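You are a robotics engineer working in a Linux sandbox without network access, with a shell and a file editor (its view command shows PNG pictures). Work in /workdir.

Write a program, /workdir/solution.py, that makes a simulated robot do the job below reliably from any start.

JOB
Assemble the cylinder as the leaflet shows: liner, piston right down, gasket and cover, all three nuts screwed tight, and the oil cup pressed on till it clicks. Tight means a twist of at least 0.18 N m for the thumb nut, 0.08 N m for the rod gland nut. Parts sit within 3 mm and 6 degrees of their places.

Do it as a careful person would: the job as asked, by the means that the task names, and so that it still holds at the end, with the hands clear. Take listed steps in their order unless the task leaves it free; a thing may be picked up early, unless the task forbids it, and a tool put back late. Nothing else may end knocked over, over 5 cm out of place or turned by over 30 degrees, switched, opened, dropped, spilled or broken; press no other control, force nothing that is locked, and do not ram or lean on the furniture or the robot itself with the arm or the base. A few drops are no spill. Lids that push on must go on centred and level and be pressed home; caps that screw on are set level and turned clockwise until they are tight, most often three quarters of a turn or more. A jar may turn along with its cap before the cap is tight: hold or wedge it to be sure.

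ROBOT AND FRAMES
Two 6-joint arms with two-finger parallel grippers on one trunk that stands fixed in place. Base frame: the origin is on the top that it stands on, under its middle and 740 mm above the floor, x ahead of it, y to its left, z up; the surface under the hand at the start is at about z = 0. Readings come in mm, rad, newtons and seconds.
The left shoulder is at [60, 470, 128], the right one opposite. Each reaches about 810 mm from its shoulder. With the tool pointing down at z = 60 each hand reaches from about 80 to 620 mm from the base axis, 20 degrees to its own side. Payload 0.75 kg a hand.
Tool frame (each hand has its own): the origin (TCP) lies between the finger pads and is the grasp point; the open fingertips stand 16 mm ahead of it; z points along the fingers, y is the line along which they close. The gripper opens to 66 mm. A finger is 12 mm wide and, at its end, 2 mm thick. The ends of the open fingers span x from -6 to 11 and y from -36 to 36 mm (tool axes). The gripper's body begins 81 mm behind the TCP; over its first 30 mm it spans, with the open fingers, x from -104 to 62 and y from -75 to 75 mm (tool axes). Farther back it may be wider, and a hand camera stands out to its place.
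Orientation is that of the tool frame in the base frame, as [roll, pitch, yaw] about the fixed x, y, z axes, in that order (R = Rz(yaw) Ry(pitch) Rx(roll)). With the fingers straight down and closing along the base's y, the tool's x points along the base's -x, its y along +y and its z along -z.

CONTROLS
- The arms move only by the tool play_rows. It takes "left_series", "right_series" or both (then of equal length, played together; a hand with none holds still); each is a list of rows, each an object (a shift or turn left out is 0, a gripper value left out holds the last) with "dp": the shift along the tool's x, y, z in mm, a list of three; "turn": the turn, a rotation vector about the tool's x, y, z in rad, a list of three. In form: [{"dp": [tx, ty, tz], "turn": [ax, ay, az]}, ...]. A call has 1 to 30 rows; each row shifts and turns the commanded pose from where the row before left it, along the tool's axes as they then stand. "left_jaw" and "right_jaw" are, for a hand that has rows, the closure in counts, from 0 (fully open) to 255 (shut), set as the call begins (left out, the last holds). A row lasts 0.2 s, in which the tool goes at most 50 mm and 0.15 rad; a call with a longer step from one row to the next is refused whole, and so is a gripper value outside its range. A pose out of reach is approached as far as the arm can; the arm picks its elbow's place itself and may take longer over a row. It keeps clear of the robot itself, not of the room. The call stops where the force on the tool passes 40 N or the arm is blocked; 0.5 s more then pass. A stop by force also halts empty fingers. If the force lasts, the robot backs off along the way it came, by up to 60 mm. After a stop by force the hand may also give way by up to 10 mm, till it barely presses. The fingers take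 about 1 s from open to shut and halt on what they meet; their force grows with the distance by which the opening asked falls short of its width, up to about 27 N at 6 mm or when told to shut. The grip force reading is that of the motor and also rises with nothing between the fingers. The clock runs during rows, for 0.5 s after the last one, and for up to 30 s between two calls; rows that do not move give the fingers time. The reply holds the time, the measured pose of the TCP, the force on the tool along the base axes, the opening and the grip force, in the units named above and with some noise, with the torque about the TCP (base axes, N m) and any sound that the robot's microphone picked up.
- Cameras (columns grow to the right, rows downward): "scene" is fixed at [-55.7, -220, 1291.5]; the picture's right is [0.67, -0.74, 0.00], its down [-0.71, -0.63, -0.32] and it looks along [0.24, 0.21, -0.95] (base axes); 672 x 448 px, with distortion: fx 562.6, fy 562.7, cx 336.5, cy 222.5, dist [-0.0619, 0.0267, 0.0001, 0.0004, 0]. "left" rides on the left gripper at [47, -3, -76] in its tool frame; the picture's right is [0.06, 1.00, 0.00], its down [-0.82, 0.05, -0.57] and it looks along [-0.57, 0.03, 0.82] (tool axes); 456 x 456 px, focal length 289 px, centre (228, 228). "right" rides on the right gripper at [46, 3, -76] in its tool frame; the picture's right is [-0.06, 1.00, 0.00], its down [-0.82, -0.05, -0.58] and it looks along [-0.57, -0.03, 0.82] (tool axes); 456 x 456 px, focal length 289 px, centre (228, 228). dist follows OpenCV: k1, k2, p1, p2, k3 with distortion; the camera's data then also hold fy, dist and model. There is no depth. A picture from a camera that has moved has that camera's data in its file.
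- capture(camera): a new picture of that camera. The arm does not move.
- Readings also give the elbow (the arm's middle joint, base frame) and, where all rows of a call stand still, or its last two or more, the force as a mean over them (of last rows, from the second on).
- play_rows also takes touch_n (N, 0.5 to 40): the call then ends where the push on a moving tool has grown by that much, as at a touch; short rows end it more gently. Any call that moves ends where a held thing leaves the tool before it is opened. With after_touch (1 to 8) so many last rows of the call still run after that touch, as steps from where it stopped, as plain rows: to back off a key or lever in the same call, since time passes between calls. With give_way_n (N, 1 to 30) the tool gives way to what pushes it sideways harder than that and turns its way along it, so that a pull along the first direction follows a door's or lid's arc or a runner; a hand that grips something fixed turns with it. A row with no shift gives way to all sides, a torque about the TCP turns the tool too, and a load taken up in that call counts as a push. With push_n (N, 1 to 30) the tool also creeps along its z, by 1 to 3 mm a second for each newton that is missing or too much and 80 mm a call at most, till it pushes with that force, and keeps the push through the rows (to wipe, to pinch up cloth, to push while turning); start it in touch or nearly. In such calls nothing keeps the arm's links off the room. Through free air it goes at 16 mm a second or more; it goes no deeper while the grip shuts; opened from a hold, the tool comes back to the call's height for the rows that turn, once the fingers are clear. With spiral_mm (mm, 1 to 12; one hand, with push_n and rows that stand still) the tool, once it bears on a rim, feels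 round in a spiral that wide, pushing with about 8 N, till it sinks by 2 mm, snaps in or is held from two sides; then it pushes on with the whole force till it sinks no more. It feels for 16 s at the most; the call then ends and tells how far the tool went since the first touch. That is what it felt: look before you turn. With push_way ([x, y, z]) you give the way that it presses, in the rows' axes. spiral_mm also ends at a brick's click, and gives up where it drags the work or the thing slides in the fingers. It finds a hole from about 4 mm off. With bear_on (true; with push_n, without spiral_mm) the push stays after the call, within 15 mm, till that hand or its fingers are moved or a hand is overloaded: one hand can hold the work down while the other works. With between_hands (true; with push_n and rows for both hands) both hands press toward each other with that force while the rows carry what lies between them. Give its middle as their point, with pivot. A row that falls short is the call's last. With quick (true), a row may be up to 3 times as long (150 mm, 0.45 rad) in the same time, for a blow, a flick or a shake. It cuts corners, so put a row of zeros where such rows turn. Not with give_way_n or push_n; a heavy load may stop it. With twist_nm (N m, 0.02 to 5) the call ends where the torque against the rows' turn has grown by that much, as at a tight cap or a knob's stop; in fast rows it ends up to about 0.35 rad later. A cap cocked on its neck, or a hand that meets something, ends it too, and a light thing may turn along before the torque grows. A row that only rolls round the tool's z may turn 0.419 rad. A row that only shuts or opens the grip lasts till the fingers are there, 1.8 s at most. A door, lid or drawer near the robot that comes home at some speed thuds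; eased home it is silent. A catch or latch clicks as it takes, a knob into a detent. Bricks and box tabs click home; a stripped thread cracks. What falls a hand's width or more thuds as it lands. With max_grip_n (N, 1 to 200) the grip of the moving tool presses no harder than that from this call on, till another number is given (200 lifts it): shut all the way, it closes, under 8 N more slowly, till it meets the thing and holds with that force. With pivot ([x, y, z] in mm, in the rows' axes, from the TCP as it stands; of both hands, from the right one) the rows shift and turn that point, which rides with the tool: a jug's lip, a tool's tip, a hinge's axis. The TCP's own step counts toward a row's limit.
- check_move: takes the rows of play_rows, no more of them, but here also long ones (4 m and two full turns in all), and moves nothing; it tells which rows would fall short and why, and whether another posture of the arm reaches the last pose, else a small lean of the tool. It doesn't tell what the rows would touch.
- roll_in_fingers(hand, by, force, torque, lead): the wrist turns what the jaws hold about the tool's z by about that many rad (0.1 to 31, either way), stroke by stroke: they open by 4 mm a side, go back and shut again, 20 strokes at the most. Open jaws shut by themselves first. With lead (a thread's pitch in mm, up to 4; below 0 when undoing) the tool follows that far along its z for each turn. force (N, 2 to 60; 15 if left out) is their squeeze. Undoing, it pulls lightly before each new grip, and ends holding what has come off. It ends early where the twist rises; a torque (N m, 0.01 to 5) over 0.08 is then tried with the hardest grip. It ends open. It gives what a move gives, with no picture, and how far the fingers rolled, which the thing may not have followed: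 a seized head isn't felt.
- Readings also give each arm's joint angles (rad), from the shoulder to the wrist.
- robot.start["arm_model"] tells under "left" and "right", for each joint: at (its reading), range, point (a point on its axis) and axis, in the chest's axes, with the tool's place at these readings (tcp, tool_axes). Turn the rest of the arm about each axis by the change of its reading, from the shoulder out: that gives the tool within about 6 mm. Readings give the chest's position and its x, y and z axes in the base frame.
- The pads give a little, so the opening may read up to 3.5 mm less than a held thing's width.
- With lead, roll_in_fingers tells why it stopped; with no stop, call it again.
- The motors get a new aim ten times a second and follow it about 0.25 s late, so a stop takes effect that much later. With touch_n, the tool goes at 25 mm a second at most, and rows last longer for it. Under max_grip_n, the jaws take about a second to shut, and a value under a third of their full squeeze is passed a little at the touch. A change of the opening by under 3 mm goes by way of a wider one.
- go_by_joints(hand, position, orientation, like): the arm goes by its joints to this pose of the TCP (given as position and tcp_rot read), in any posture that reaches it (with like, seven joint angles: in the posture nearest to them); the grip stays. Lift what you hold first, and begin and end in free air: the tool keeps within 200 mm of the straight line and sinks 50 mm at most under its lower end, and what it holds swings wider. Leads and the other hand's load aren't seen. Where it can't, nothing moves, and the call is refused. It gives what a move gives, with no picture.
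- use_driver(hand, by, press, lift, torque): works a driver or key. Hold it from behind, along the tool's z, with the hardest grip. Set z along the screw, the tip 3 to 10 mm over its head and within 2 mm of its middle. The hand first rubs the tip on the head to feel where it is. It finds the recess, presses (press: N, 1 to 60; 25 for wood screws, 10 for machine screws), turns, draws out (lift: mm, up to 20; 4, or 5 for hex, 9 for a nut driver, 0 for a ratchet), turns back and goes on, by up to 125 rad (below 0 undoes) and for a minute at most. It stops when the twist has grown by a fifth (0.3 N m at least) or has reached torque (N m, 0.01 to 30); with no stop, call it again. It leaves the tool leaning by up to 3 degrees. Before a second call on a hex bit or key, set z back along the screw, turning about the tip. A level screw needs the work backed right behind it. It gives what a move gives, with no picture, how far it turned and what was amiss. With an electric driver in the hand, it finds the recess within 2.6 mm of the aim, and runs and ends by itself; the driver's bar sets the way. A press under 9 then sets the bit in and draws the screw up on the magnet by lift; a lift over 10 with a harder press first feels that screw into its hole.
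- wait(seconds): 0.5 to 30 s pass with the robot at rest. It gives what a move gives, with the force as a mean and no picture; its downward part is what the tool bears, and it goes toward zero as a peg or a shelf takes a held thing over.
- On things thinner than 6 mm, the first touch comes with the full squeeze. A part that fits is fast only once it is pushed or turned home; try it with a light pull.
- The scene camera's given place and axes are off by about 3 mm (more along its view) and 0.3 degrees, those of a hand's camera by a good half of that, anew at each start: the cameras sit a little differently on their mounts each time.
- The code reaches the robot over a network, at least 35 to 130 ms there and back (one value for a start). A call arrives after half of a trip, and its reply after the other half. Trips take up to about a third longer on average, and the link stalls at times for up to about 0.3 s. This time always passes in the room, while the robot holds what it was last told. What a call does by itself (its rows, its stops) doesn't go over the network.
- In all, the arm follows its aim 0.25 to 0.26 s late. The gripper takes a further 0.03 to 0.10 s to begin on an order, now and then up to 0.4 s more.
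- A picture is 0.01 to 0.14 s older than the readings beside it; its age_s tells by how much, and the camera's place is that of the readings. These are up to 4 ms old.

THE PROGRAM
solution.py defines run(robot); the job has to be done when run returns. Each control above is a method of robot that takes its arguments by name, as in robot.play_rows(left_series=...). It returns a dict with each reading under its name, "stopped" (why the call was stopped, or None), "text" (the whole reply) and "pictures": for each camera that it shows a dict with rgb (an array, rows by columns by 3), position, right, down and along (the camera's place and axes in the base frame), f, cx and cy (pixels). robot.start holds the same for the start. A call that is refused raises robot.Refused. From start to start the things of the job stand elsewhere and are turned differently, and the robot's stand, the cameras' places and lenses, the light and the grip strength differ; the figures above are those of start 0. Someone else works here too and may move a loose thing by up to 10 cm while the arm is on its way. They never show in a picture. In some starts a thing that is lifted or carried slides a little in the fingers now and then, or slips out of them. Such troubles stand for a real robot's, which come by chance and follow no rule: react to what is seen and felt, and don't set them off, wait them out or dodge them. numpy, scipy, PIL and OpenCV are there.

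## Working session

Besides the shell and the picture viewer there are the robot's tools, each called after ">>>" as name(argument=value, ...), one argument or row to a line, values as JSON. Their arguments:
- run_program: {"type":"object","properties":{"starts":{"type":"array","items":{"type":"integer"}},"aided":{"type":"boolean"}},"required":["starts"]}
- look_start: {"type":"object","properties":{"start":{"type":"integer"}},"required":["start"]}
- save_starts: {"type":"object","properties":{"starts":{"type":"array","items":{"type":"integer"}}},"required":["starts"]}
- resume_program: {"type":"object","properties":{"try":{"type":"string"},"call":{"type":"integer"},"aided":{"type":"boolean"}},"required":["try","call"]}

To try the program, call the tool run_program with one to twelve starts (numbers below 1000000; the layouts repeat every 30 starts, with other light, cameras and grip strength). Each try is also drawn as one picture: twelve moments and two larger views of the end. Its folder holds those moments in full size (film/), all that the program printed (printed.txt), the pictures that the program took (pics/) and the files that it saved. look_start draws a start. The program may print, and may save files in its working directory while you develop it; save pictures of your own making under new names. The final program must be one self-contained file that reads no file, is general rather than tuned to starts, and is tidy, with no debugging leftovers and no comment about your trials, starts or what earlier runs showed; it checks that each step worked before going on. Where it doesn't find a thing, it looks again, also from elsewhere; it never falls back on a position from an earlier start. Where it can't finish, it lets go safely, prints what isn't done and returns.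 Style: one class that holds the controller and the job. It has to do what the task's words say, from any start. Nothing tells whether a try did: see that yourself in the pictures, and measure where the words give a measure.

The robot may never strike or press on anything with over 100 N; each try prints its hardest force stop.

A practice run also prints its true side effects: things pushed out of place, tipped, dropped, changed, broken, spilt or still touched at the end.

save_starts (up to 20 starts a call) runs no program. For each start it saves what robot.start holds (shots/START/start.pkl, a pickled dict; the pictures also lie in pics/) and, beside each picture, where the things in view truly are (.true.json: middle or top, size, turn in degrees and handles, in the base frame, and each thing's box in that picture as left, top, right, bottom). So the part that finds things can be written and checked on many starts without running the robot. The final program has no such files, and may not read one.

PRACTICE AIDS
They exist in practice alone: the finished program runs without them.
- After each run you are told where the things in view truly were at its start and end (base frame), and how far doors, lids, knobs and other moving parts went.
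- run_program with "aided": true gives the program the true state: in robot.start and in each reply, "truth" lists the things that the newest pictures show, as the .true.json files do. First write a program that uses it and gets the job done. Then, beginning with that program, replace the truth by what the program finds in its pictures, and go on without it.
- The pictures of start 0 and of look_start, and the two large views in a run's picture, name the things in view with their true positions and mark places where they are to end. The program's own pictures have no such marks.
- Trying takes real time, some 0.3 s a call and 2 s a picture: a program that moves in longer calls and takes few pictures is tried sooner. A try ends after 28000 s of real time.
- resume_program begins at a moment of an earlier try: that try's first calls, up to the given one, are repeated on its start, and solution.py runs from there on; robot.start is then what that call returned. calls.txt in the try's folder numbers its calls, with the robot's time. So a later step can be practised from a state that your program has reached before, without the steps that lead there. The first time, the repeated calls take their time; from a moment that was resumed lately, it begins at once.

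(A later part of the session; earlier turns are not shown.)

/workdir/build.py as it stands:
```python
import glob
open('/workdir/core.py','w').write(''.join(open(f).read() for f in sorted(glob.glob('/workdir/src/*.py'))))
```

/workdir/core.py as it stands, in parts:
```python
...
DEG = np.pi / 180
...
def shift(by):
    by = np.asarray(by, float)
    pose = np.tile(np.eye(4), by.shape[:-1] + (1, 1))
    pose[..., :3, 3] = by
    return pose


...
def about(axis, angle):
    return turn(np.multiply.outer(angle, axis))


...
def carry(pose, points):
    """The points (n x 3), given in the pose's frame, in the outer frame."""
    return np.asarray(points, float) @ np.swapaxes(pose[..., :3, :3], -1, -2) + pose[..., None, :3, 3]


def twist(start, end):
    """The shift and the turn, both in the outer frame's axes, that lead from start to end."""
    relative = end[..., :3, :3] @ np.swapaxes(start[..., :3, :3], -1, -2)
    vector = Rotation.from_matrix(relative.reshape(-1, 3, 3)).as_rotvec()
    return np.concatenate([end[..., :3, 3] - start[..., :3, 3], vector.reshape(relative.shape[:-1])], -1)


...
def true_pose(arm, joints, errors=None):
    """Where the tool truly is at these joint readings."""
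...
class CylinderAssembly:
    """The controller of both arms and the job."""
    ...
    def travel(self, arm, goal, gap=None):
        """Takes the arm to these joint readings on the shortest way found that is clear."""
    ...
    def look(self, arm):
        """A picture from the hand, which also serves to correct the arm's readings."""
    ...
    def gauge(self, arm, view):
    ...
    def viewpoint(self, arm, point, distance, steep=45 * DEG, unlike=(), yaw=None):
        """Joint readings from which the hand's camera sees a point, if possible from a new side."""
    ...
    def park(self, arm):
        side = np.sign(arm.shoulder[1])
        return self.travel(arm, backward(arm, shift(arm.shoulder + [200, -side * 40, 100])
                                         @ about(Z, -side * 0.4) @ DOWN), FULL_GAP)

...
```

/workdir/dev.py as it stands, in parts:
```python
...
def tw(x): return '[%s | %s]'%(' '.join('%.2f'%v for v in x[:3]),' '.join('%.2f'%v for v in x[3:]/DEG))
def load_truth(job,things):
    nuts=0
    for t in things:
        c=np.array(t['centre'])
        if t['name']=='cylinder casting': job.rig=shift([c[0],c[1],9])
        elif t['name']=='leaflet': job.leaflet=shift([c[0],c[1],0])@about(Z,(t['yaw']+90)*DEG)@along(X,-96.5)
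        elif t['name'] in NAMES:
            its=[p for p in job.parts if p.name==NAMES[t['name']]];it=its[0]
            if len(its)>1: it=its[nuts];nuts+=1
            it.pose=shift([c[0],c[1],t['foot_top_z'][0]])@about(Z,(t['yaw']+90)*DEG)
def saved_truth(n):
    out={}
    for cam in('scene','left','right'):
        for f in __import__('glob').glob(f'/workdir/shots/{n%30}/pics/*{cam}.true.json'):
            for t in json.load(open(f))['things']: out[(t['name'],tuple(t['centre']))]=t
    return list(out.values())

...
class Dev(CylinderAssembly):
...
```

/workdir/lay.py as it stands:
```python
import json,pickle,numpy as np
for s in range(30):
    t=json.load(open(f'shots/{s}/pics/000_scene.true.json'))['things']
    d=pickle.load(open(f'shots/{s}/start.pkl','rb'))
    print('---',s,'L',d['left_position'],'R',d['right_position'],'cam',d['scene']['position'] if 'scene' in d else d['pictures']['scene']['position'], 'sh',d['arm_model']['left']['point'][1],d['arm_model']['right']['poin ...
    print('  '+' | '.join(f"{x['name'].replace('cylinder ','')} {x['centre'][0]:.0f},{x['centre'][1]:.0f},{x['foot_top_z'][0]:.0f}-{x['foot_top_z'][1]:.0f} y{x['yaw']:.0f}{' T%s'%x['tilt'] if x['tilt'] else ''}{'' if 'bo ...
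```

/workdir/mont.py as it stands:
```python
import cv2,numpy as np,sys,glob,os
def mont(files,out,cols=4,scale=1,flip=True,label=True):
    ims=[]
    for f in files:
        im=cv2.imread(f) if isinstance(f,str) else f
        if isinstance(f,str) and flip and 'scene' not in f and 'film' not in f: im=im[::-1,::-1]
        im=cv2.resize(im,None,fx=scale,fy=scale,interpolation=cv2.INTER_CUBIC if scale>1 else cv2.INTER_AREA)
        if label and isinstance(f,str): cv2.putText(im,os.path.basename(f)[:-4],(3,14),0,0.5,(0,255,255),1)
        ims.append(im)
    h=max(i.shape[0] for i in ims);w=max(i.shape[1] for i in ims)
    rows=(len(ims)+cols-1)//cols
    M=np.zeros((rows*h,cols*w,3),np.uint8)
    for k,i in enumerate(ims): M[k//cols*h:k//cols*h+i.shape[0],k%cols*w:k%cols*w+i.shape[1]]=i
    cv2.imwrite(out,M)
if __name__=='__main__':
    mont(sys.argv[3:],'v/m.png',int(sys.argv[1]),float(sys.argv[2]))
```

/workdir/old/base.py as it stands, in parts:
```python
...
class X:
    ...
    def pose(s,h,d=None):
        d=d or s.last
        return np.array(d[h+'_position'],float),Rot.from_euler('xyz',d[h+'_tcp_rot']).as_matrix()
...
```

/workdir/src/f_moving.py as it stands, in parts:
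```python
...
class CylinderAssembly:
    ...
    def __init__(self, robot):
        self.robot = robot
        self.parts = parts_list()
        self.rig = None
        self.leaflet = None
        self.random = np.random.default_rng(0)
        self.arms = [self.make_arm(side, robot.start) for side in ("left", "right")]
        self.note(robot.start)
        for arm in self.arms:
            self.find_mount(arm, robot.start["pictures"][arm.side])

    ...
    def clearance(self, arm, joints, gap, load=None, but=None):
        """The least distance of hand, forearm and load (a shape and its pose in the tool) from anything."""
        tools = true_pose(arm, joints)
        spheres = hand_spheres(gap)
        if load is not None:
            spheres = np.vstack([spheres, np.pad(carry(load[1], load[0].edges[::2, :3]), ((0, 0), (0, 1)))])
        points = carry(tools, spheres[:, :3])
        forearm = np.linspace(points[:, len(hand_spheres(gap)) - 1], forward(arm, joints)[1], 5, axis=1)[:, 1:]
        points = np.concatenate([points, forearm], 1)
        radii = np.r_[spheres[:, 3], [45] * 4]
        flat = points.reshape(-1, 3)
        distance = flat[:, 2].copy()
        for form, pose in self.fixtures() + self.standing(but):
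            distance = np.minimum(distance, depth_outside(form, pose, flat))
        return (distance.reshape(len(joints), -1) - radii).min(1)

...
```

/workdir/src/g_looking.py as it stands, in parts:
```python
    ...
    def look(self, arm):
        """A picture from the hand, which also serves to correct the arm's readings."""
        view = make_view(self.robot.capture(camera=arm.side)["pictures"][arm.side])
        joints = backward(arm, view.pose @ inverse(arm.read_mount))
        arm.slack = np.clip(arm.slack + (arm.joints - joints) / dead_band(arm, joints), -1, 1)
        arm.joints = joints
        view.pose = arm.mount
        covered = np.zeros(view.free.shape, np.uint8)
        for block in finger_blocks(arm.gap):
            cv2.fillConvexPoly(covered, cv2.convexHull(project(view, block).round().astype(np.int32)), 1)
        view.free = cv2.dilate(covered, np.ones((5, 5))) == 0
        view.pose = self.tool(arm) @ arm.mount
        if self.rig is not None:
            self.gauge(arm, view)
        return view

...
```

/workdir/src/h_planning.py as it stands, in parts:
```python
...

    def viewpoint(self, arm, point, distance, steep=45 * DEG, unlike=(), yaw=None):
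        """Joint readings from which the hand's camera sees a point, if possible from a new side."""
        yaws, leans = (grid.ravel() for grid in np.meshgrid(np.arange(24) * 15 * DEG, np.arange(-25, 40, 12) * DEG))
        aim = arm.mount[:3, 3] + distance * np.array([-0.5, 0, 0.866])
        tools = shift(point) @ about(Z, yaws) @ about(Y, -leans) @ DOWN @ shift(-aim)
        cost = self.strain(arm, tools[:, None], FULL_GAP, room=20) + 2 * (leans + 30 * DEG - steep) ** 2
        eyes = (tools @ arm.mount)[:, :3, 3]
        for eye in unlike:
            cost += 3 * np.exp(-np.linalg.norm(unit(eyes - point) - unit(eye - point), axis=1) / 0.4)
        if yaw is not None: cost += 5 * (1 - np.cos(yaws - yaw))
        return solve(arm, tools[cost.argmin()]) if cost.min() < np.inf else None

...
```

```bash
cd /workdir && python3 lay.py | cut -c1-520
```

```text
--- 0 L [311.7, 165.1, 234.3] R [331.4, -119.7, 233.9] cam [ -55.7 -220.  1291.5] sh [60.0, 470.0, 0.0] [60.0, -470.0, 0.0] [-0.1, -0.2, 128.1]
  liner 275,88,9-65 y-18 | piston 435,108,0-100 y26 | cover gasket 245,215,21-23 y-90 | cover 378,234,9-34 y94 | thumb nut 276,-134,9-34 y110 | thumb nut 264,-235,9-34 y104 | rod gland nut 337,-139,9-24 y152 | oil cup 429,-202,0-31 y-124 HID | casting 285,-30,9-96 y-90 | board 300,-30,0-21 y-90 | leaflet 571,-15,0-265 y-90
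--- 1 L [344.3, 76.0, 257.5] R [277.5, -219.8, 318.5] cam [-80.3 129.  948.4] sh [60.0, 470.0, 0.0] [60.0, -470.0, 0.0] [0.1, 0.0, 128.0]
  liner 159,39,9-65 y102 | piston 230,55,9-109 y-87 | cover gasket 145,165,21-23 y-90 | cover 316,164,-5-46 y112 T17 | thumb nut 146,-194,9-34 y-109 | thumb nut 113,-272,9-34 y111 | rod gland nut 272,-115,9-24 y85 | oil cup 260,-242,9-40 y158 | leaflet 475,-80,0-265 y-90 | casting 185,-80,9-96 y-90 | board 200,-80,0-21 y-90
--- 2 L [308.0, 172.6, 266.8] R [339.3, -97.3, 233.3] cam [ 86.  -83.5 950.6] sh [60.0, 470.0, 0.0] [60.0, -470.0, 0.0] [0.1, 0.0, 128.0]
  liner 290,155,9-65 y-88 | piston 393,154,9-109 y49 | cover gasket 295,265,21-23 y-90 | cover 445,242,9-34 y-14 | thumb nut 319,-124,9-34 y131 | thumb nut 295,-243,9-34 y165 | rod gland nut 492,-108,0-15 y-105 HID | oil cup 346,-227,9-40 y57 | casting 335,20,9-96 y-90 | board 350,20,0-21 y-90 | leaflet 625,20,0-265 y-90
--- 3 L [332.9, 115.5, 234.2] R [334.0, -112.6, 233.4] cam [-307.4 -509.9  586.4] sh [60.0, 470.0, 0.0] [60.0, -470.0, 0.0] [-0.1, -0.0, 128.0]
  liner 250,122,9-65 y109 | piston 388,4,0-100 y151 | cover gasket 195,215,21-23 y-90 | cover 349,215,9-34 y-72 | thumb nut 207,-129,9-34 y17 | thumb nut 194,-241,9-34 y165 | rod gland nut 386,-198,0-15 y-134 | oil cup 355,-254,9-40 y125 | casting 235,-30,9-96 y-90 | leaflet 525,-30,0-265 y-90 | board 250,-30,0-21 y-90
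--- 4 L [321.8, 144.2, 281.9] R [269.3, -102.7, 285.5] cam [  42.3 -190.9  962.2] sh [60.0, 470.0, 0.0] [60.0, -470.0, 0.0] [0.0, -0.2, 128.1]
  liner 240,105,9-65 y-88 | piston 427,105,0-100 y-20 | cover gasket 245,215,21-23 y-90 | cover 345,215,9-34 y-92 | thumb nut 295,-170,9-34 y-56 | thumb nut 256,-274,9-34 y-110 | rod gland nut 435,-216,0-15 y2 | oil cup 333,-323,9-40 y86 | casting 285,-30,9-96 y-90 | board 300,-30,0-21 y-90 | leaflet 565,0,0-265 y-90
--- 5 L [324.9, 399.8, 343.8] R [395.7, -470.7, 203.5] cam [-104.9  -63.7 1115.8] sh [60.0, 470.0, 0.0] [60.0, -470.0, 0.0] [0.1, -0.1, 127.9]
  liner 206,183,9-65 y31 | piston 327,176,0-100 y175 | cover gasket 145,315,21-23 y-90 | cover 286,309,9-34 y141 | thumb nut 154,-78,9-34 y-95 | thumb nut 201,-186,9-34 y117 | rod gland nut 247,-33,9-24 y144 | oil cup 268,-94,9-40 y146 | leaflet 464,90,0-265 y-88
--- 6 L [343.3, 79.4, 233.4] R [332.3, -253.3, 256.2] cam [  70.7 -129.8  999.5] sh [60.0, 470.0, 0.0] [60.0, -470.0, 0.0] [0.1, -0.0, 128.0]
  liner 279,70,9-65 y-52 | piston 424,53,9-109 y-128 | cover gasket 295,165,21-23 y-90 | cover 417,216,9-34 y176 | thumb nut 282,-225,9-34 y-48 | thumb nut 315,-329,9-34 y-140 | rod gland nut 433,-205,9-24 y-155 | oil cup 435,-332,9-40 y-50 | casting 335,-80,9-96 y-90 | board 350,-80,0-21 y-90 | leaflet 598,-64,0-265 y-96
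--- 7 L [339.2, 409.1, 302.8] R [395.6, -469.5, 203.3] cam [ -92.5  122.  1111.2] sh [60.0, 470.0, 0.0] [60.0, -470.0, 0.0] [0.1, -0.1, 127.9]
  liner 158,222,9-65 y137 | piston 288,162,9-109 y38 | cover gasket 145,315,21-23 y-90 | cover 272,335,9-34 y63 | thumb nut 191,-77,9-34 y-115 | thumb nut 210,-206,9-34 y157 | rod gland nut 318,-44,-2-28 y153 T31 | oil cup 255,-161,9-40 y6 | leaflet 458,94,0-265 y-89
--- 8 L [273.3, 92.5, 286.7] R [322.9, -142.8, 234.7] cam [-130.4  281.9 1272.8] sh [60.0, 470.0, 0.0] [60.0, -470.0, 0.0] [-0.0, 0.0, 128.0]
  liner 232,72,9-65 y22 | piston 395,104,9-109 y-33 HID | cover gasket 245,215,21-23 y-90 | cover 364,232,9-34 y-92 | thumb nut 301,-172,9-34 y97 | thumb nut 258,-315,9-34 y-2 | rod gland nut 375,-173,9-24 y93 | oil cup 386,-238,9-40 y-84 | casting 285,-30,9-96 y-90 | board 300,-30,0-21 y-90 | leaflet 544,48,0-265 y-89
--- 9 L [322.0, 142.9, 234.0] R [329.8, -124.7, 234.2] cam [ -13. -103.  984.] sh [60.0, 470.0, 0.0] [60.0, -470.0, 0.0] [-0.0, -0.0, 128.2]
  liner 190,105,9-65 y-88 | piston 392,84,0-100 y-125 | cover gasket 195,215,21-23 y-90 | cover 344,295,-2-44 y57 T11 | thumb nut 190,-165,9-34 y-90 | thumb nut 225,-227,9-34 y152 | rod gland nut 394,-17,0-15 y-143 | oil cup 317,-256,9-40 y101 | casting 235,-30,9-96 y-90 | board 250,-30,0-21 y-90 | leaflet 525,-15,0-265 y-90
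--- 10 L [297.5, 191.4, 278.2] R [287.6, -20.9, 233.2] cam [-89.   -5.3 983. ] sh [60.0, 470.0, 0.0] [60.0, -470.0, 0.0] [-0.0, -0.2, 128.2]
  liner 140,155,9-65 y-88 | piston 255,159,9-109 y41 | cover gasket 145,265,21-23 y-90 | cover 327,312,-1-39 y11 T8 | thumb nut 171,-98,9-34 y-108 | thumb nut 151,-212,9-34 y76 | rod gland nut 321,-105,-2-26 y-38 T25 | oil cup 344,-168,-4-37 y143 T149 | leaflet 460,-58,0-265 y-93 | casting 185,20,9-96 y-90 | board 200,20,0-21 y-90
--- 11 L [339.3, 95.1, 233.7] R [318.2, -152.6, 234.3] cam [-285.9 -699.9 1490.4] sh [60.0, 470.0, 0.0] [60.0, -470.0, 0.0] [0.1, -0.0, 127.8]
  liner 338,82,9-65 y35 | piston 411,108,9-109 y-110 | cover gasket 295,215,21-23 y-90 | cover 454,279,9-34 y7 | thumb nut 270,-156,9-34 y83 | thumb nut 310,-265,9-34 y0 HID | rod gland nut 361,-185,9-24 y41 HID | oil cup 377,-272,9-40 y-42 | casting 335,-30,9-96 y-90 | board 350,-30,0-21 y-90 | leaflet 620,-86,0-265 y-92
--- 12 L [279.9, 215.6, 324.6] R [350.1, -45.6, 233.3] cam [-117.1  -19.3  930.9] sh [60.0, 470.0, 0.0] [60.0, -470.0, 0.0] [-0.1, 0.1, 127.9]
  liner 216,113,9-65 y-89 | piston 336,90,9-109 y21 | cover gasket 195,265,21-23 y-90 | cover 290,306,9-34 y-105 | thumb nut 190,-115,9-34 y-90 | thumb nut 216,-164,9-34 y158 | rod gland nut 296,-81,9-24 y-105 | oil cup 312,-159,9-40 y-52 | casting 235,20,9-96 y-90 | board 250,20,0-21 y-90 | leaflet 491,121,0-265 y-86
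--- 13 L [329.0, 127.3, 233.8] R [326.0, -133.4, 260.7] cam [-80.5 -92.9 957.9] sh [60.0, 470.0, 0.0] [60.0, -470.0, 0.0] [-0.0, -0.1, 128.0]
  liner 229,72,9-65 y3 | piston 334,73,9-109 y-138 | cover gasket 245,215,21-23 y-90 | cover 372,240,9-34 y-133 | thumb nut 242,-184,9-34 y136 | thumb nut 252,-323,9-34 y-115 | rod gland nut 366,-187,9-24 y25 | oil cup 297,-265,9-40 y149 | casting 285,-30,9-96 y-90 | board 300,-30,0-21 y-90 | leaflet 563,-30,0-265 y-91
--- 14 L [327.2, 316.4, 311.3] R [395.5, -469.7, 203.7] cam [-176.6  183.6 1095.9] sh [60.0, 470.0, 0.0] [60.0, -470.0, 0.0] [-0.1, 0.1, 128.1]
  liner 149,165,9-65 y177 | piston 267,207,9-109 y-144 | cover gasket 145,315,21-23 y-90 | cover 248,383,9-34 y-42 | thumb nut 130,-51,9-34 y31 | thumb nut 168,-112,9-34 y-70 | rod gland nut 297,-80,9-24 y79 | oil cup 200,-157,9-40 y169 | leaflet 455,115,0-265 y-96 | casting 185,70,9-96 y-90 | board 200,70,0-21 y-90
--- 15 L [326.1, 133.4, 234.2] R [336.6, -107.0, 233.5] cam [ -43.7 -157.6  944.5] sh [60.0, 470.0, 0.0] [60.0, -470.0, 0.0] [0.1, 0.2, 128.0]
  liner 190,105,9-65 y-88 | piston 387,188,0-100 y88 | cover gasket 195,215,21-23 y-90 | cover 287,183,9-34 y84 | thumb nut 206,-134,9-34 y13 | thumb nut 191,-292,9-34 y-50 | rod gland nut 256,-152,9-24 y-70 | oil cup 265,-203,9-40 y83 | casting 235,-30,9-96 y-90 | leaflet 521,-25,0-265 y-91 | board 250,-30,0-21 y-90
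--- 16 L [309.4, 170.0, 265.2] R [348.8, -51.7, 233.0] cam [-133.1 -350.4  828.5] sh [60.0, 470.0, 0.0] [60.0, -470.0, 0.0] [-0.3, -0.1, 127.9]
  liner 213,121,9-65 y47 | piston 312,128,9-109 y74 | cover gasket 195,265,21-23 y-90 | cover 287,326,9-34 y-82 | thumb nut 212,-86,9-34 y-76 | thumb nut 231,-158,9-34 y49 | rod gland nut 325,-115,9-24 y130 | oil cup 381,-155,-5-24 y-95 T88 HID | leaflet 505,32,0-265 y-93 | casting 235,20,9-96 y-90 | board 250,20,0-21 y-90
--- 17 L [328.6, 128.1, 234.4] R [336.0, -107.0, 234.1] cam [-106.4  -75.2  975.4] sh [60.0, 470.0, 0.0] [60.0, -470.0, 0.0] [0.2, -0.2, 128.0]
  liner 151,97,9-65 y-71 | piston 336,70,0-100 y-9 | cover gasket 145,215,21-23 y-90 | cover 265,288,9-34 y-113 | thumb nut 187,-164,9-34 y28 | thumb nut 165,-276,9-34 y-21 | rod gland nut 289,-113,9-24 y90 | oil cup 287,-249,9-40 y-46 | leaflet 471,49,0-265 y-88 | casting 185,-30,9-96 y-90 | board 200,-30,0-21 y-90
--- 18 L [311.0, 167.0, 234.4] R [333.5, -113.3, 234.0] cam [-10.2 -33.2 990.3] sh [60.0, 470.0, 0.0] [60.0, -470.0, 0.0] [-0.1, -0.1, 127.8]
  liner 225,93,9-65 y22 | piston 330,76,9-109 y-143 | cover gasket 195,215,21-23 y-90 | cover 346,275,9-34 y-170 | thumb nut 190,-165,9-34 y-90 | thumb nut 200,-273,9-34 y69 | rod gland nut 326,-121,9-24 y-14 | oil cup 243,-230,9-40 y-113 | leaflet 489,-51,0-265 y-94 | casting 235,-30,9-96 y-90 | board 250,-30,0-21 y-90
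--- 19 L [300.1, 291.8, 294.0] R [395.8, -470.3, 203.4] cam [-411.  -699.8 1128.2] sh [60.0, 470.0, 0.0] [60.0, -470.0, 0.0] [0.3, 0.1, 128.1]
  liner 243,184,9-65 y47 | piston 320,195,9-109 y153 | cover gasket 195,315,21-23 y-90 | cover 284,339,9-34 y-102 | thumb nut 190,-65,9-34 y-90 | thumb nut 234,-92,9-34 y162 | rod gland nut 334,-9,9-24 y171 | oil cup 305,-132,9-40 y146 | leaflet 501,150,0-265 y-94 | casting 235,70,9-96 y-90 | board 250,70,0-21 y-90
--- 20 L [332.1, 118.8, 268.4] R [308.0, -172.1, 233.9] cam [-175.5 -603.   612. ] sh [60.0, 470.0, 0.0] [60.0, -470.0, 0.0] [-0.1, -0.1, 127.9]
  liner 172,109,9-65 y-28 | piston 290,67,9-109 y82 | cover gasket 145,215,21-23 y-90 | cover 306,198,9-34 y-50 | thumb nut 132,-202,9-34 y-75 | thumb nut 201,-240,9-34 y13 | rod gland nut 335,-148,0-15 y121 | oil cup 281,-246,9-40 y-114 | leaflet 475,-30,0-265 y-90 | casting 185,-30,9-96 y-90 | board 200,-30,0-21 y-90
--- 21 L [308.6, 172.3, 277.3] R [284.2, -49.4, 258.3] cam [-266.1 -562.7  312.8] sh [60.0, 470.0, 0.0] [60.0, -470.0, 0.0] [0.1, -0.2, 128.1]
  liner 225,148,9-65 y-121 | piston 416,91,-6-81 y-109 T59 | cover gasket 195,265,21-23 y-90 | cover 382,302,-2-39 y40 T8 | thumb nut 237,-115,9-34 y38 | thumb nut 263,-200,9-34 y36 | rod gland nut 330,-97,9-24 y51 | oil cup 388,-46,0-31 y-3 | casting 235,20,9-96 y-90 | board 250,20,0-21 y-90 | leaflet 525,20,0-265 y-90
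--- 22 L [325.4, 136.6, 234.4] R [329.0, -128.6, 233.9] cam [-329.1 -561.3  348.3] sh [60.0, 470.0, 0.0] [60.0, -470.0, 0.0] [-0.1, -0.0, 127.9]
  liner 190,105,9-65 y-88 | piston 410,114,-5-86 y141 T54 | cover gasket 195,215,21-23 y-90 | cover 295,215,9-34 y-92 | thumb nut 206,-168,9-34 y-63 | thumb nut 241,-243,9-34 y-152 | rod gland nut 356,-136,9-24 y44 | oil cup 300,-233,9-40 y44 | casting 235,-30,9-96 y-90 | board 250,-30,0-21 y-90 | leaflet 511,-2,0-265 y-91
--- 23 L [287.7, 15.7, 232.8] R [362.7, -267.5, 264.0] cam [ -28.9  -73.8 1005.6] sh [60.0, 470.0, 0.0] [60.0, -470.0, 0.0] [0.1, -0.0, 127.9]
  liner 204,56,9-65 y179 | piston 341,48,0-100 y6 | cover gasket 145,165,21-23 y-90 | cover 322,184,-2-40 y-79 T14 | thumb nut 202,-193,9-34 y39 | thumb nut 200,-365,9-34 y-102 | rod gland nut 269,-242,9-24 y148 | oil cup 334,-286,-3-22 y83 T88 | casting 185,-80,9-96 y-90 | leaflet 475,-80,0-265 y-90 | board 200,-80,0-21 y-90
--- 24 L [303.0, 288.7, 330.7] R [288.7, -15.1, 233.2] cam [-312.  -425.7  677.1] sh [60.0, 470.0, 0.0] [60.0, -470.0, 0.0] [0.1, -0.0, 128.0]
  liner 138,174,9-65 y-109 | piston 303,209,9-109 y-112 | cover gasket 145,315,21-23 y-90 | cover 245,370,9-34 y168 | thumb nut 179,-74,9-34 y47 | thumb nut 203,-150,9-34 y-58 | rod gland nut 323,-61,-1-24 y172 T23 | oil cup 344,-146,-3-36 y-15 T149 | leaflet 457,58,0-265 y-91 | casting 185,70,9-96 y-90 | board 200,70,0-21 y-90
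--- 25 L [361.3, 393.9, 235.4] R [350.4, -43.7, 232.7] cam [-31.1 154.4 966.2] sh [60.0, 470.0, 0.0] [60.0, -470.0, 0.0] [-0.1, 0.2, 128.0]
  liner 240,205,9-65 y-88 | piston 364,193,9-109 y-42 | cover gasket 245,315,21-23 y-90 | cover 402,335,9-34 y-155 | thumb nut 224,-89,9-34 y-142 | thumb nut 280,-206,9-34 y-49 | rod gland nut 407,-29,9-24 y154 | oil cup 302,-126,9-40 y-180 | casting 285,70,9-96 y-90 | board 300,70,0-21 y-90 | leaflet 566,61,0-265 y-90
--- 26 L [319.8, 149.2, 234.6] R [311.9, -165.3, 261.6] cam [-18.4  54.8 991.6] sh [60.0, 470.0, 0.0] [60.0, -470.0, 0.0] [0.1, 0.1, 128.0]
  liner 140,105,9-65 y-88 | piston 286,49,9-109 y-173 | cover gasket 145,215,21-23 y-90 | cover 281,221,9-34 y1 | thumb nut 117,-129,9-34 y-176 | thumb nut 153,-206,9-34 y-167 | rod gland nut 183,-153,9-24 y33 | oil cup 193,-200,9-40 y-172 | leaflet 457,-62,0-265 y-95 | casting 185,-30,9-96 y-90 | board 200,-30,0-21 y-90
--- 27 L [349.4, 298.6, 271.0] R [395.4, -470.2, 203.4] cam [-223.5 -651.2  772.6] sh [60.0, 470.0, 0.0] [60.0, -470.0, 0.0] [0.1, -0.1, 128.0]
  liner 213,184,9-65 y-9 | piston 334,200,9-109 y121 | cover gasket 195,315,21-23 y-90 | cover 333,293,9-34 y-124 | thumb nut 235,-26,9-34 y169 | thumb nut 201,-169,9-34 y-78 | rod gland nut 328,-93,9-24 y179 | oil cup 295,-221,9-40 y-131 | leaflet 505,119,0-265 y-92 | casting 235,70,9-96 y-90 | board 250,70,0-21 y-90
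--- 28 L [278.0, 218.7, 327.5] R [289.0, -12.5, 232.9] cam [-19.5 -15.2 967.1] sh [60.0, 470.0, 0.0] [60.0, -470.0, 0.0] [-0.0, -0.1, 128.1]
  liner 205,205,9-65 y152 | piston 413,152,-6-78 y-107 T62 | cover gasket 195,315,21-23 y-90 | cover 378,296,-1-37 y82 T12 | thumb nut 220,-41,9-34 y-178 | thumb nut 180,-179,9-34 y-19 | rod gland nut 359,-106,9-24 y-30 | oil cup 241,-199,9-40 y95 | casting 235,70,9-96 y-90 | board 250,70,0-21 y-90 | leaflet 525,70,0-265 y-90
--- 29 L [336.7, 103.6, 233.7] R [331.3, -121.1, 234.1] cam [-114.3   98.4  956.9] sh [60.0, 470.0, 0.0] [60.0, -470.0, 0.0] [0.1, 0.1, 128.0]
  liner 189,116,9-65 y-122 | piston 299,122,9-109 y-81 | cover gasket 145,215,21-23 y-90 | cover 306,224,9-34 y9 | thumb nut 164,-170,9-34 y169 | thumb nut 193,-324,9-34 y32 | rod gland nut 275,-134,9-24 y115 | oil cup 280,-196,9-40 y-24 | leaflet 475,-30,0-265 y-90 | casting 185,-30,9-96 y-90 | board 200,-30,0-21 y-90
```

View /workdir/start0/pics/000_scene.png

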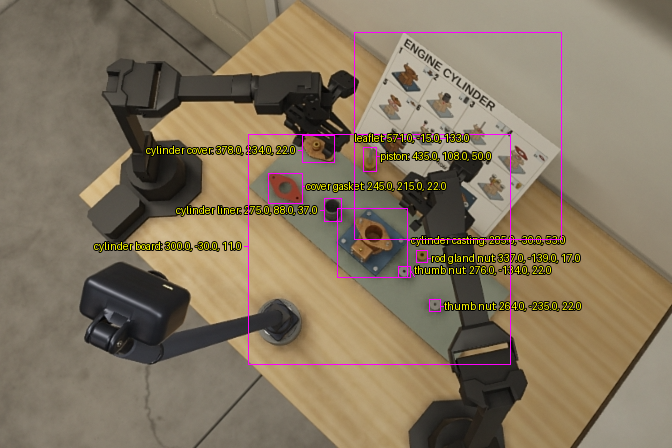

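```bash
cd /workdir && python3 - <<'E'
import re
p='src/f_moving.py';s=open(p).read()
s=s.replace("        self.leaflet = None\n","        self.leaflet = None\n        self.floor = 0.0\n")
s=s.replace("distance = flat[:, 2].copy()","distance = flat[:, 2] - self.floor")
open(p,'w').write(s)
p='src/h_planning.py';s=open(p).read()
s=s.replace(", unlike=(), yaw=None):",", unlike=()):").replace("        if yaw is not None: cost += 5 * (1 - np.cos(yaws - yaw))\n","")
open(p,'w').write(s)
p='src/g_looking.py';s=open(p).read()
s=s.replace("        arm.joints = joints\n","        arm.joints = view.joints = joints\n")
open(p,'w').write(s)
p='dev.py';s=open(p).read()
s=s.replace("""it.pose=shift([c[0],c[1],t['foot_top_z'][0]])@about(Z,(t['yaw']+90)*DEG)""","""it.pose=shift([c[0],c[1],t['foot_top_z'][0]])@about(Z,(t['yaw']+90)*DEG);it.truth=t""")
open(p,'w').write(s)
E
python3 build.py; cat shots/21/pics/000_scene.true.json | head -c 2500; echo; python3 - <<'E'
import pickle
d=pickle.load(open('/workdir/shots/21/start.pkl','rb'));print(d.keys());print({k:v for k,v in d['pictures']['scene'].items() if k!='rgb'})
E
cat t1.py | head -40
```

```text
{"time_s": 0.0, "things": [{"name": "cylinder liner", "centre": [225.0, 148.0, 37.0], "size": [38.0, 38.0, 56.0], "yaw": -121.0, "tilt": 0, "foot_top_z": [9.0, 65.0], "box": [311, 275, 335, 315]}, {"name": "piston", "centre": [416.0, 91.0, 38.0], "size": [30.0, 30.0, 100.0], "yaw": -109.0, "tilt": 59, "foot_top_z": [-6.0, 81.0], "box": [408, 263, 452, 308]}, {"name": "cover gasket", "centre": [195.0, 265.0, 22.0], "size": [104.0, 56.0, 2.0], "yaw": -90.0, "tilt": 0, "foot_top_z": [21.0, 23.0], "box": [252, 282, 289, 297]}, {"name": "cylinder cover", "centre": [382.0, 302.0, 19.0], "size": [104.0, 56.0, 25.0], "yaw": 40.0, "tilt": 8, "foot_top_z":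 [-2.0, 39.0], "box": [329, 263, 357, 281]}, {"name": "thumb nut", "centre": [237.0, -115.0, 22.0], "size": [26.0, 26.0, 25.0], "yaw": 38.0, "tilt": 0, "foot_top_z": [9.0, 34.0], "box": [439, 344, 461, 369]}, {"name": "thumb nut", "centre": [263.0, -200.0, 22.0], "size": [26.0, 26.0, 25.0], "yaw": 36.0, "tilt": 0, "foot_top_z": [9.0, 34.0], "box": [507, 361, 532, 389]}, {"name": "rod gland nut", "centre": [330.0, -97.0, 17.0], "size": [25.0, 25.0, 15.0], "yaw": 51.0, "tilt": 0, "foot_top_z": [9.0, 24.0], "box": [477, 331, 496, 348]}, {"name": "oil cup", "centre": [388.0, -46.0, 16.0], "size": [20.0, 20.0, 31.0], "yaw": -3.0, "tilt": 0, "foot_top_z": [0.0, 31.0], "box": [478, 310, 492, 332]}, {"name": "cylinder casting", "centre": [235.0, 20.0, 53.0], "size": [124.0, 116.0, 87.0], "yaw": -90.0, "tilt": 0, "foot_top_z": [9.0, 96.0], "box": [322, 269, 438, 358]}, {"name": "cylinder board", "centre": [250.0, 20.0, 11.0], "size": [640.0, 220.0, 21.0], "yaw": -90.0, "tilt": 0, "foot_top_z": [0.0, 21.0], "box": [239, 272, 625, 453]}, {"name": "leaflet", "centre": [525.0, 20.0, 133.0], "size": [420.0, 193.0, 265.0], "yaw": -90.0, "tilt": 0, "foot_top_z": [0.0, 265.0], "box": [386, 143, 642, 356]}]}
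dict_keys(['stopped', 'text', 'time', 'left_position', 'left_tcp_rot', 'left_force', 'left_moment', 'left_finger_gap', 'left_gripper_force', 'left_joint angles', 'left_elbow', 'right_position', 'right_tcp_rot', 'right_force', 'right_moment', 'right_finger_gap', 'right_gripper_force', 'right_joint angles', 'right_elbow', 'chest position', 'chest axes', 'pictures', 'arm_model'])
{'position': array([-266.1, -562.7,  312.8]), 'right': array([ 0.8095, -0.5871,  0.    ]), 'down': array([-0.1079, -0.1488, -0.983 ]), 'along': array([ 0.5771,  0.7957, -0.1838]), 'f': 562.6, 'cx': 336.5, 'cy': 222.5, 'fy': 562.7, 'dist': array([-0.0619,  0.0267,  0.0001,  0.0004,  0.    ]), 'model': 'radial', 'age_s': 0.032}
from dev import *
for n in range(30):
    st=pickle.load(open(f'shots/{n}/start.pkl','rb'));t=time.time()
    job=CylinderAssembly(Record(start=st));tr=saved_truth(n);load_truth(job,tr)
    if job.rig is None:
        g=job.parts[2].pose;job.rig=shift([g[0,3]+40,g[1,3]-245,9])
    s=''
    for it in job.parts:
        if it.pose is None: s+=' ?';continue
        p=job.plan_direct(it);s+=' %s:'%it.name[:3]+('--' if p.cost==np.inf else '%s%d(%.1f)'%(p.arm.side[0],round(p.lean/DEG),p.cost))
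    print(n,job.rig[:2,3],s,'%.1fs'%(time.time()-t),job.arms[0].mount[:3,3],job.arms[1].mount[:3,3])
```

```bash
cd /workdir && cat > x3.py <<'E'
from dev import *
import os,re
def slim(v,arm):
    return dict(rgb=v.rgb,joints=v.joints,side=arm.side,gap=arm.gap,free=np.packbits(v.free),focal=v.focal,centre=v.centre,score=v.gauge.score,count=v.gauge.count)
def run(robot):
    n=int(re.search(r'start(\d+)',os.getcwd()).group(1))
    j=Dev(robot);load_truth(j,saved_truth(n));L,R=j.arms
    if j.rig is None:
        g=j.parts[2].pose;j.rig=shift([g[0,3]+40,g[1,3]-245,9])
    odd=[p for p in j.parts if p.pose is not None and p.truth['tilt']]
    for p in j.parts: p.pose=None
    j.floor=110
    j.park(R);j.park(L)
    out=dict(scene=j.robot.capture(camera='scene')['pictures']['scene'],parked=[L.joints,R.joints],views=[])
    for arm in (R,L):
        side=np.sign(arm.shoulder[1]);eyes=[];eyes2=[]
        plan=[((0,0,40),260,45,eyes),((0,0,40),210,45,eyes),((0,0,40),210,45,eyes),((50,side*170,0),300,30,eyes2),((50,side*250,0),300,30,eyes2)]
        plan=[(carry(j.rig,[p])[0],d,s,e,'survey') for p,d,s,e in plan]
        for p in odd:
            if (p.truth['centre'][1]-j.rig[1,3])*side>0:
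                e=[];plan+=[(np.array(p.truth['centre']),200,40,e,p.name)]*2
        for point,d,steep,e,tag in plan:
            if tag!='survey': j.floor=85 if tag=='piston' else 50; pis=[t for t in saved_truth(n) if t['name']=='piston'];j.parts[1].pose=shift([*pis[0]['centre'][:2],9]) if pis and tag!='piston' else None
            q=j.viewpoint(arm,point,d,steep*DEG,e)
            if q is None: print('no viewpoint',tag,point);continue
            t=time.process_time()
            try: j.travel(arm,q,66)
            except Setback as x: print(x);continue
            t=time.process_time()-t
            v=j.look(arm);e.append(v.pose[:3,3]);out['views'].append(dict(slim(v,arm),tag=tag))
            print(arm.side,tag,'%.1f'%j.reply['time'],'cpu %.1f'%t,'score %.2f n %d'%(v.gauge.score,v.gauge.count),tw(twist(j.rig,v.gauge.pose)),len(arm.sightings))
        j.floor=110;j.parts[1].pose=None
        if arm is R: j.park(arm)
    out['arms']=j.arms;out['rig']=j.rig
    pickle.dump(out,open(f'/workdir/data/{n}.pkl','wb'))
E
mkdir -p data; cat > solution.py <<'E'
import sys
sys.path.insert(0,'/workdir')
from x3 import run
E
cat > t2.py <<'E'
from dev import *
for n in range(30):
    st=pickle.load(open(f'shots/{n}/start.pkl','rb'));t=time.time()
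    j=CylinderAssembly(Record(start=st));tr=saved_truth(n);load_truth(j,tr)
    if j.rig is None:
        g=j.parts[2].pose;j.rig=shift([g[0,3]+40,g[1,3]-245,9])
    for p in j.parts: p.pose=None
    j.floor=110;s=''
    for arm in j.arms:
        side=np.sign(arm.shoulder[1]);eyes=[];eyes2=[]
        for p,d,steep,e in [((0,0,40),260,45,eyes),((0,0,40),210,45,eyes),((0,0,40),210,45,eyes),((50,side*170,0),300,30,eyes2),((50,side*250,0),300,30,eyes2)]:
            q=j.viewpoint(arm,carry(j.rig,[p])[0],d,steep*DEG,e)
            if q is None: s+=' ---';continue
            cam=true_pose(arm,q)@arm.mount;e.append(cam[:3,3]);s+=' %d/%d'%(np.arctan2(cam[1,2],cam[0,2])/DEG,np.arccos(-cam[2,2])/DEG)
        s+='  |'
    print(n,j.rig[:2,3],s,'%.1f'%(time.time()-t))
E
python3 t2.py
```

```text
0 [285. -30.]  -57/45 -116/34 3/34 -41/34 -87/45  | 57/46 131/34 -33/34 41/34 87/46  | 0.5
1 [185. -80.]  -72/46 -116/34 -26/34 -56/34 -87/46  | 72/46 -3/34 161/34 41/34 101/34  | 0.6
2 [335.  20.]  -57/46 18/34 -131/34 -41/34 -87/46  | 57/46 -3/34 101/34 41/34 87/46  | 0.5
3 [235. -30.]  -72/46 3/34 -146/34 -56/34 -87/46  | 72/46 -3/34 161/34 41/34 101/34  | 0.6
4 [285. -30.]  -57/46 -116/34 3/34 -41/34 -87/46  | 57/46 131/34 -33/34 41/34 87/46  | 0.6
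5 [185.  70.]  -72/46 3/34 -161/34 -41/34 -101/34  | 72/46 131/34 26/34 56/34 87/46  | 0.6
6 [335. -80.]  -57/46 146/10 101/10 -41/34 -87/46  | 57/46 -18/34 146/34 26/34 86/34  | 0.5
7 [185.  70.]  -72/46 3/34 -161/34 -41/34 -101/34  | 72/46 11/34 131/34 56/34 87/46  | 0.6
8 [285. -30.]  -57/46 -116/34 3/34 -41/34 -87/46  | 57/46 144/22 -20/22 41/34 87/46  | 0.5
9 [235. -30.]  -72/46 3/34 -146/34 -56/34 -87/46  | 72/46 -3/34 146/34 41/34 101/34  | 0.6
10 [185.  20.]  -72/46 3/34 -161/34 -56/34 -87/46  | 72/46 146/34 -3/34 56/34 87/46  | 0.6
11 [335. -30.]  -57/46 -11/34 -101/34 -41/34 -87/46  | 57/46 -18/34 131/34 41/34 87/46  | 0.5
12 [235.  20.]  -72/46 3/34 -146/34 -41/34 -87/46  | 72/46 -3/34 146/34 56/34 87/46  | 0.5
13 [285. -30.]  -57/46 -116/34 3/34 -41/34 -87/46  | 57/46 131/34 -33/34 41/34 87/46  | 0.6
14 [185.  70.]  -72/45 3/34 -161/34 -41/34 -101/34  | 72/46 131/34 26/34 56/34 87/46  | 0.6
15 [235. -30.]  -72/46 3/34 -146/34 -56/34 -87/46  | 72/46 -3/34 161/34 41/34 101/34  | 0.5
16 [235.  20.]  -72/46 3/34 -146/34 -41/34 -87/46  | 72/45 -3/33 146/33 56/33 87/45  | 0.6
17 [185. -30.]  -72/46 -146/34 3/34 -56/34 -87/46  | 72/46 -3/34 161/34 56/34 87/46  | 0.6
18 [235. -30.]  -72/46 3/34 -146/34 -56/34 -87/46  | 72/46 -3/34 161/34 41/34 101/34  | 0.6
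19 [235.  70.]  -57/46 -146/34 18/34 -41/34 -101/34  | 72/46 26/34 116/34 56/34 87/46  | 0.6
20 [185. -30.]  -72/46 -146/34 3/34 -56/34 -87/46  | 72/46 -3/34 161/34 56/34 87/46  | 0.6
21 [235.  20.]  -72/46 3/34 -161/34 -41/34 -87/46  | 72/46 -3/34 146/34 56/34 87/46  | 0.6
22 [235. -30.]  -72/46 3/34 -146/34 -56/34 -87/46  | 72/46 -3/34 161/34 41/34 101/34  | 0.6
23 [185. -80.]  -72/45 -116/34 -11/34 -56/34 -87/45  | 72/46 -3/34 161/34 41/34 101/34  | 0.6
24 [185.  70.]  -72/46 3/34 -161/34 -41/34 -101/34  | 72/46 131/34 11/34 56/34 87/46  | 0.6
25 [285.  70.]  -57/46 -131/34 33/34 -41/34 -87/46  | 57/46 86/34 26/34 56/34 87/46  | 0.5
26 [185. -30.]  -72/46 -146/34 3/34 -56/34 -87/46  | 72/46 -3/34 161/34 56/34 87/46  | 0.6
27 [235.  70.]  -57/46 -146/34 18/34 -41/34 -101/34  | 72/46 26/34 116/34 56/34 87/46  | 0.6
28 [235.  70.]  -57/46 -146/34 18/34 -41/34 -101/34  | 72/46 11/34 116/34 56/34 87/46  | 0.6
29 [185. -30.]  -72/46 -146/34 3/34 -56/34 -87/46  | 72/46 -3/34 161/34 56/34 87/46  | 0.7
```

>>> run_program(
  starts=[21,10,4],
  aided=true,
)

```text
start 21: the program ran to its end; ended at 73 s after 32 calls; force stops 0; side effects: none; picture: runs/020_start21/film.png
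truly, at the start (base frame, mm): cylinder liner middle [225.0, 148.0, 37.0], turned -121.0 degrees; piston middle [416.0, 91.0, 38.0], turned -109.0 degrees; cover gasket middle [195.0, 265.0, 22.0], turned -90.0 degrees; cylinder cover middle [382.0, 302.0, 19.0], turned 40.0 degrees; thumb nut middle [237.0, -115.0, 22.0], turned 38.0 degrees; thumb nut middle [263.0, -200.0, 22.0], turned 36.0 degrees; rod gland nut middle [330.0, -97.0, 17.0], turned 51.0 degrees; oil cup middle [388.0, -46.0, 16.0], turned -3.0 degrees; cylinder casting middle [235.0, 20.0, 53.0], turned -90.0 degrees; cylinder board middle [250.0, 20.0, 11.0], turned -90.0 degrees; leaflet middle [525.0, 20.0, 133.0], turned -90.0 degrees
truly, at the end (base frame, mm): cylinder liner middle [225.0, 148.0, 37.0], turned -121.0 degrees; piston middle [416.0, 91.0, 38.0], turned -109.0 degrees; cover gasket middle [195.0, 265.0, 22.0], turned -90.0 degrees; cylinder cover middle [382.0, 302.0, 19.0], turned 40.0 degrees; thumb nut middle [237.0, -115.0, 22.0], turned 38.0 degrees; thumb nut middle [263.0, -200.0, 22.0], turned 36.0 degrees; rod gland nut middle [330.0, -97.0, 17.0], turned 51.0 degrees; oil cup middle [388.0, -46.0, 16.0], turned -3.0 degrees; cylinder board middle [250.0, 20.0, 11.0], turned -90.0 degrees; cylinder casting middle [235.0, 20.0, 53.0], turned -90.0 degrees; leaflet middle [525.0, 20.0, 133.0], turned -90.0 degrees
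right survey 11.7 cpu 0.1 score 0.85 n 418 [3.72 -8.96 -1.20 | -1.31 0.64 -1.00] 1
right survey 16.3 cpu 0.1 score 0.85 n 361 [1.22 -1.06 1.32 | -0.03 -0.40 -0.08] 2
right survey 22.8 cpu 0.1 score 0.87 n 362 [-1.09 0.58 -1.51 | 0.07 -0.13 -0.06] 3
right survey 27.5 cpu 0.1 score 0.86 n 270 [1.24 0.08 -0.75 | -0.08 -0.15 0.06] 4
right survey 30.5 cpu 0.1 score 0.84 n 480 [-0.38 -1.03 -0.84 | -0.13 -0.24 0.00] 5
left survey 38.0 cpu 0.1 score 0.86 n 401 [-10.85 -6.75 5.55 | -1.95 2.18 0.30] 1
left survey 42.5 cpu 0.1 score 0.86 n 364 [2.73 0.23 -0.28 | 0.06 -0.10 -0.04] 2
left survey 49.1 cpu 0.1 score 0.87 n 351 [-0.98 0.67 -0.58 | -0.13 0.02 -0.02] 3
left survey 54.2 cpu 0.1 score 0.87 n 108 [-1.39 0.39 -0.11 | -0.00 0.07 0.02] 4
left survey 57.2 cpu 0.1 score 0.84 n 413 [-0.23 0.73 0.69 | -0.10 0.14 -0.02] 5
left piston 60.8 cpu 0.1 score 0.90 n 38 [-0.43 -0.74 -0.15 | -0.04 0.01 0.01] 6
left piston 64.9 cpu 0.1 score 0.90 n 18 [-0.29 -0.02 -0.03 | -0.02 0.02 0.09] 6
left cover 68.8 cpu 0.1 score 0.70 n 16 [0.07 0.26 0.20 | -0.04 -0.02 0.03] 6
left cover 72.9 cpu 0.1 score 0.75 n 24 [-0.17 0.07 0.34 | -0.12 0.08 0.11] 6

start 10: the program ran to its end; ended at 83 s after 37 calls; force stops 0; side effects: none; picture: runs/020_start10/film.png
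truly, at the start (base frame, mm): cylinder liner middle [140.0, 155.0, 37.0], turned -88.0 degrees; piston middle [255.0, 159.0, 59.0], turned 41.0 degrees; cover gasket middle [145.0, 265.0, 22.0], turned -90.0 degrees; cylinder cover middle [327.0, 312.0, 19.0], turned 11.0 degrees; thumb nut middle [171.0, -98.0, 22.0], turned -108.0 degrees; thumb nut middle [151.0, -212.0, 22.0], turned 76.0 degrees; rod gland nut middle [321.0, -105.0, 12.0], turned -38.0 degrees; oil cup middle [344.0, -168.0, 17.0], turned 143.0 degrees; leaflet middle [460.0, -58.0, 133.0], turned -93.0 degrees; cylinder casting middle [185.0, 20.0, 53.0], turned -90.0 degrees; cylinder board middle [200.0, 20.0, 11.0], turned -90.0 degrees
truly, at the end (base frame, mm): cylinder liner middle [140.0, 155.0, 37.0], turned -88.0 degrees; piston middle [255.0, 159.0, 59.0], turned 41.0 degrees; cover gasket middle [145.0, 265.0, 22.0], turned -90.0 degrees; cylinder cover middle [327.0, 312.0, 19.0], turned 11.0 degrees; thumb nut middle [171.0, -98.0, 22.0], turned -108.0 degrees; thumb nut middle [151.0, -212.0, 22.0], turned 76.0 degrees; rod gland nut middle [321.0, -105.0, 12.0], turned -38.0 degrees; oil cup middle [344.0, -168.0, 17.0], turned 143.0 degrees; cylinder board middle [200.0, 20.0, 11.0], turned -90.0 degrees; cylinder casting middle [185.0, 20.0, 53.0], turned -90.0 degrees; leaflet middle [460.0, -58.0, 133.0], turned -93.0 degrees
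right survey 12.2 cpu 0.1 score 0.86 n 409 [2.76 -2.12 -1.68 | -0.68 -0.39 0.73] 1
right survey 17.1 cpu 0.1 score 0.85 n 348 [-1.80 1.80 -0.93 | 0.04 -0.01 0.05] 2
right survey 23.8 cpu 0.1 score 0.85 n 360 [0.65 -0.39 0.96 | -0.01 -0.14 0.10] 3
right survey 27.6 cpu 0.1 score 0.87 n 265 [-0.79 0.91 0.59 | 0.12 0.11 -0.02] 4
right survey 30.6 cpu 0.1 score 0.85 n 495 [0.66 -0.40 0.50 | 0.12 -0.12 -0.05] 5
right gland nut 33.9 cpu 0.1 score 0.87 n 39 [-0.15 -0.07 -0.01 | -0.02 0.01 0.06] 6
right gland nut 38.0 cpu 0.1 score 0.86 n 34 [0.39 0.56 -0.17 | -0.04 0.14 -0.02] 7
right oil cup 41.7 cpu 0.1 score 0.92 n 17 [0.15 -0.00 0.01 | -0.01 -0.01 0.02] 7
right oil cup 45.8 cpu 0.1 score 0.88 n 19 [-0.04 -0.06 0.03 | -0.03 0.00 -0.02] 7
left survey 53.5 cpu 0.1 score 0.82 n 410 [11.85 -0.64 -2.29 | 0.48 -1.94 0.73] 1
left survey 58.1 cpu 0.1 score 0.81 n 363 [-1.43 2.35 0.84 | 0.22 -0.22 0.02] 2
left survey 66.3 cpu 0.1 score 0.80 n 327 [-0.84 -0.67 -0.47 | 0.15 -0.04 0.03] 3
left survey 71.5 cpu 0.1 score 0.80 n 214 [-0.87 0.06 0.24 | -0.07 -0.07 -0.00] 4
left survey 74.8 cpu 0.1 score 0.77 n 497 [-0.28 -0.77 0.31 | -0.14 -0.06 0.11] 5
left cover 79.0 cpu 0.1 score 0.71 n 16 [0.14 0.51 0.00 | 0.04 -0.02 -0.02] 5
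left cover 83.1 cpu 0.1 score 0.81 n 413 [0.24 -0.33 0.89 | -0.08 0.06 -0.11] 6

start 4: the program ran to its end; ended at 56 s after 25 calls; force stops 0; side effects: none; picture: runs/020_start4/film.png
truly, at the start (base frame, mm): cylinder liner middle [240.0, 105.0, 37.0], turned -88.0 degrees; piston middle [427.0, 105.0, 50.0], turned -20.0 degrees; cover gasket middle [245.0, 215.0, 22.0], turned -90.0 degrees; cylinder cover middle [345.0, 215.0, 22.0], turned -92.0 degrees; thumb nut middle [295.0, -170.0, 22.0], turned -56.0 degrees; thumb nut middle [256.0, -274.0, 22.0], turned -110.0 degrees; rod gland nut middle [435.0, -216.0, 8.0], turned 2.0 degrees; oil cup middle [333.0, -323.0, 25.0], turned 86.0 degrees; cylinder casting middle [285.0, -30.0, 53.0], turned -90.0 degrees; cylinder board middle [300.0, -30.0, 11.0], turned -90.0 degrees; leaflet middle [565.0, 0.0, 133.0], turned -90.0 degrees
truly, at the end (base frame, mm): cylinder liner middle [240.0, 105.0, 37.0], turned -88.0 degrees; piston middle [427.0, 105.0, 50.0], turned -20.0 degrees; cover gasket middle [245.0, 215.0, 22.0], turned -90.0 degrees; cylinder cover middle [345.0, 215.0, 22.0], turned -92.0 degrees; thumb nut middle [295.0, -170.0, 22.0], turned -56.0 degrees; thumb nut middle [256.0, -274.0, 22.0], turned -110.0 degrees; rod gland nut middle [435.0, -216.0, 8.0], turned 2.0 degrees; oil cup middle [333.0, -323.0, 25.0], turned 86.0 degrees; cylinder casting middle [285.0, -30.0, 53.0], turned -90.0 degrees; cylinder board middle [300.0, -30.0, 11.0], turned -90.0 degrees; leaflet middle [565.0, 0.0, 133.0], turned -90.0 degrees
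right survey 11.3 cpu 0.1 score 0.83 n 415 [2.42 -13.01 -4.95 | -1.64 1.51 -1.48] 1
right survey 15.7 cpu 0.1 score 0.85 n 377 [-1.95 0.62 -0.52 | -0.04 -0.46 -0.08] 2
right survey 23.7 cpu 0.1 score 0.80 n 367 [2.50 0.67 0.89 | -0.09 0.00 0.03] 3
right survey 27.9 cpu 0.1 score 0.87 n 137 [0.66 0.56 0.78 | 0.05 0.11 0.03] 4
right survey 31.2 cpu 0.1 score 0.83 n 494 [-0.52 -0.52 -0.46 | -0.14 -0.12 -0.05] 5
left survey 39.2 cpu 0.1 score 0.85 n 405 [3.43 -10.40 3.74 | 0.10 -3.71 -3.53] 1
left survey 43.4 cpu 0.1 score 0.88 n 392 [-0.58 1.24 -0.66 | 0.10 -0.12 0.17] 2
left survey 49.1 cpu 0.1 score 0.83 n 363 [0.61 -0.91 0.79 | -0.02 0.10 -0.09] 3
left survey 52.6 cpu 0.1 score 0.90 n 109 [-0.02 0.22 0.22 | 0.07 0.01 0.02] 4
left survey 55.9 cpu 0.1 score 0.84 n 494 [0.11 -0.26 -0.07 | -0.06 -0.13 0.09] 5
```

```bash
cd /workdir && python3 mont.py 5 0.85 runs/020_start10/pics/0*[0-9]_right.png runs/020_start10/pics/0*[0-9]_left.png runs/020_start10/pics/0*_scene.png; ls runs/020_start10/pics | head -60
```

```text
000_left.json
000_left.png
000_right.json
000_right.png
000_scene.json
000_scene.png
004_scene.json
004_scene.png
006_right.json
006_right.png
009_right.json
009_right.png
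012_right.json
012_right.png
014_right.json
014_right.png
017_right.json
017_right.png
019_right.json
019_right.png
022_right.json
022_right.png
024_right.json
024_right.png
027_right.json
027_right.png
031_left.json
031_left.png
033_left.json
033_left.png
037_left.json
037_left.png
040_left.json
040_left.png
042_left.json
042_left.png
045_left.json
045_left.png
047_left.json
047_left.png
```

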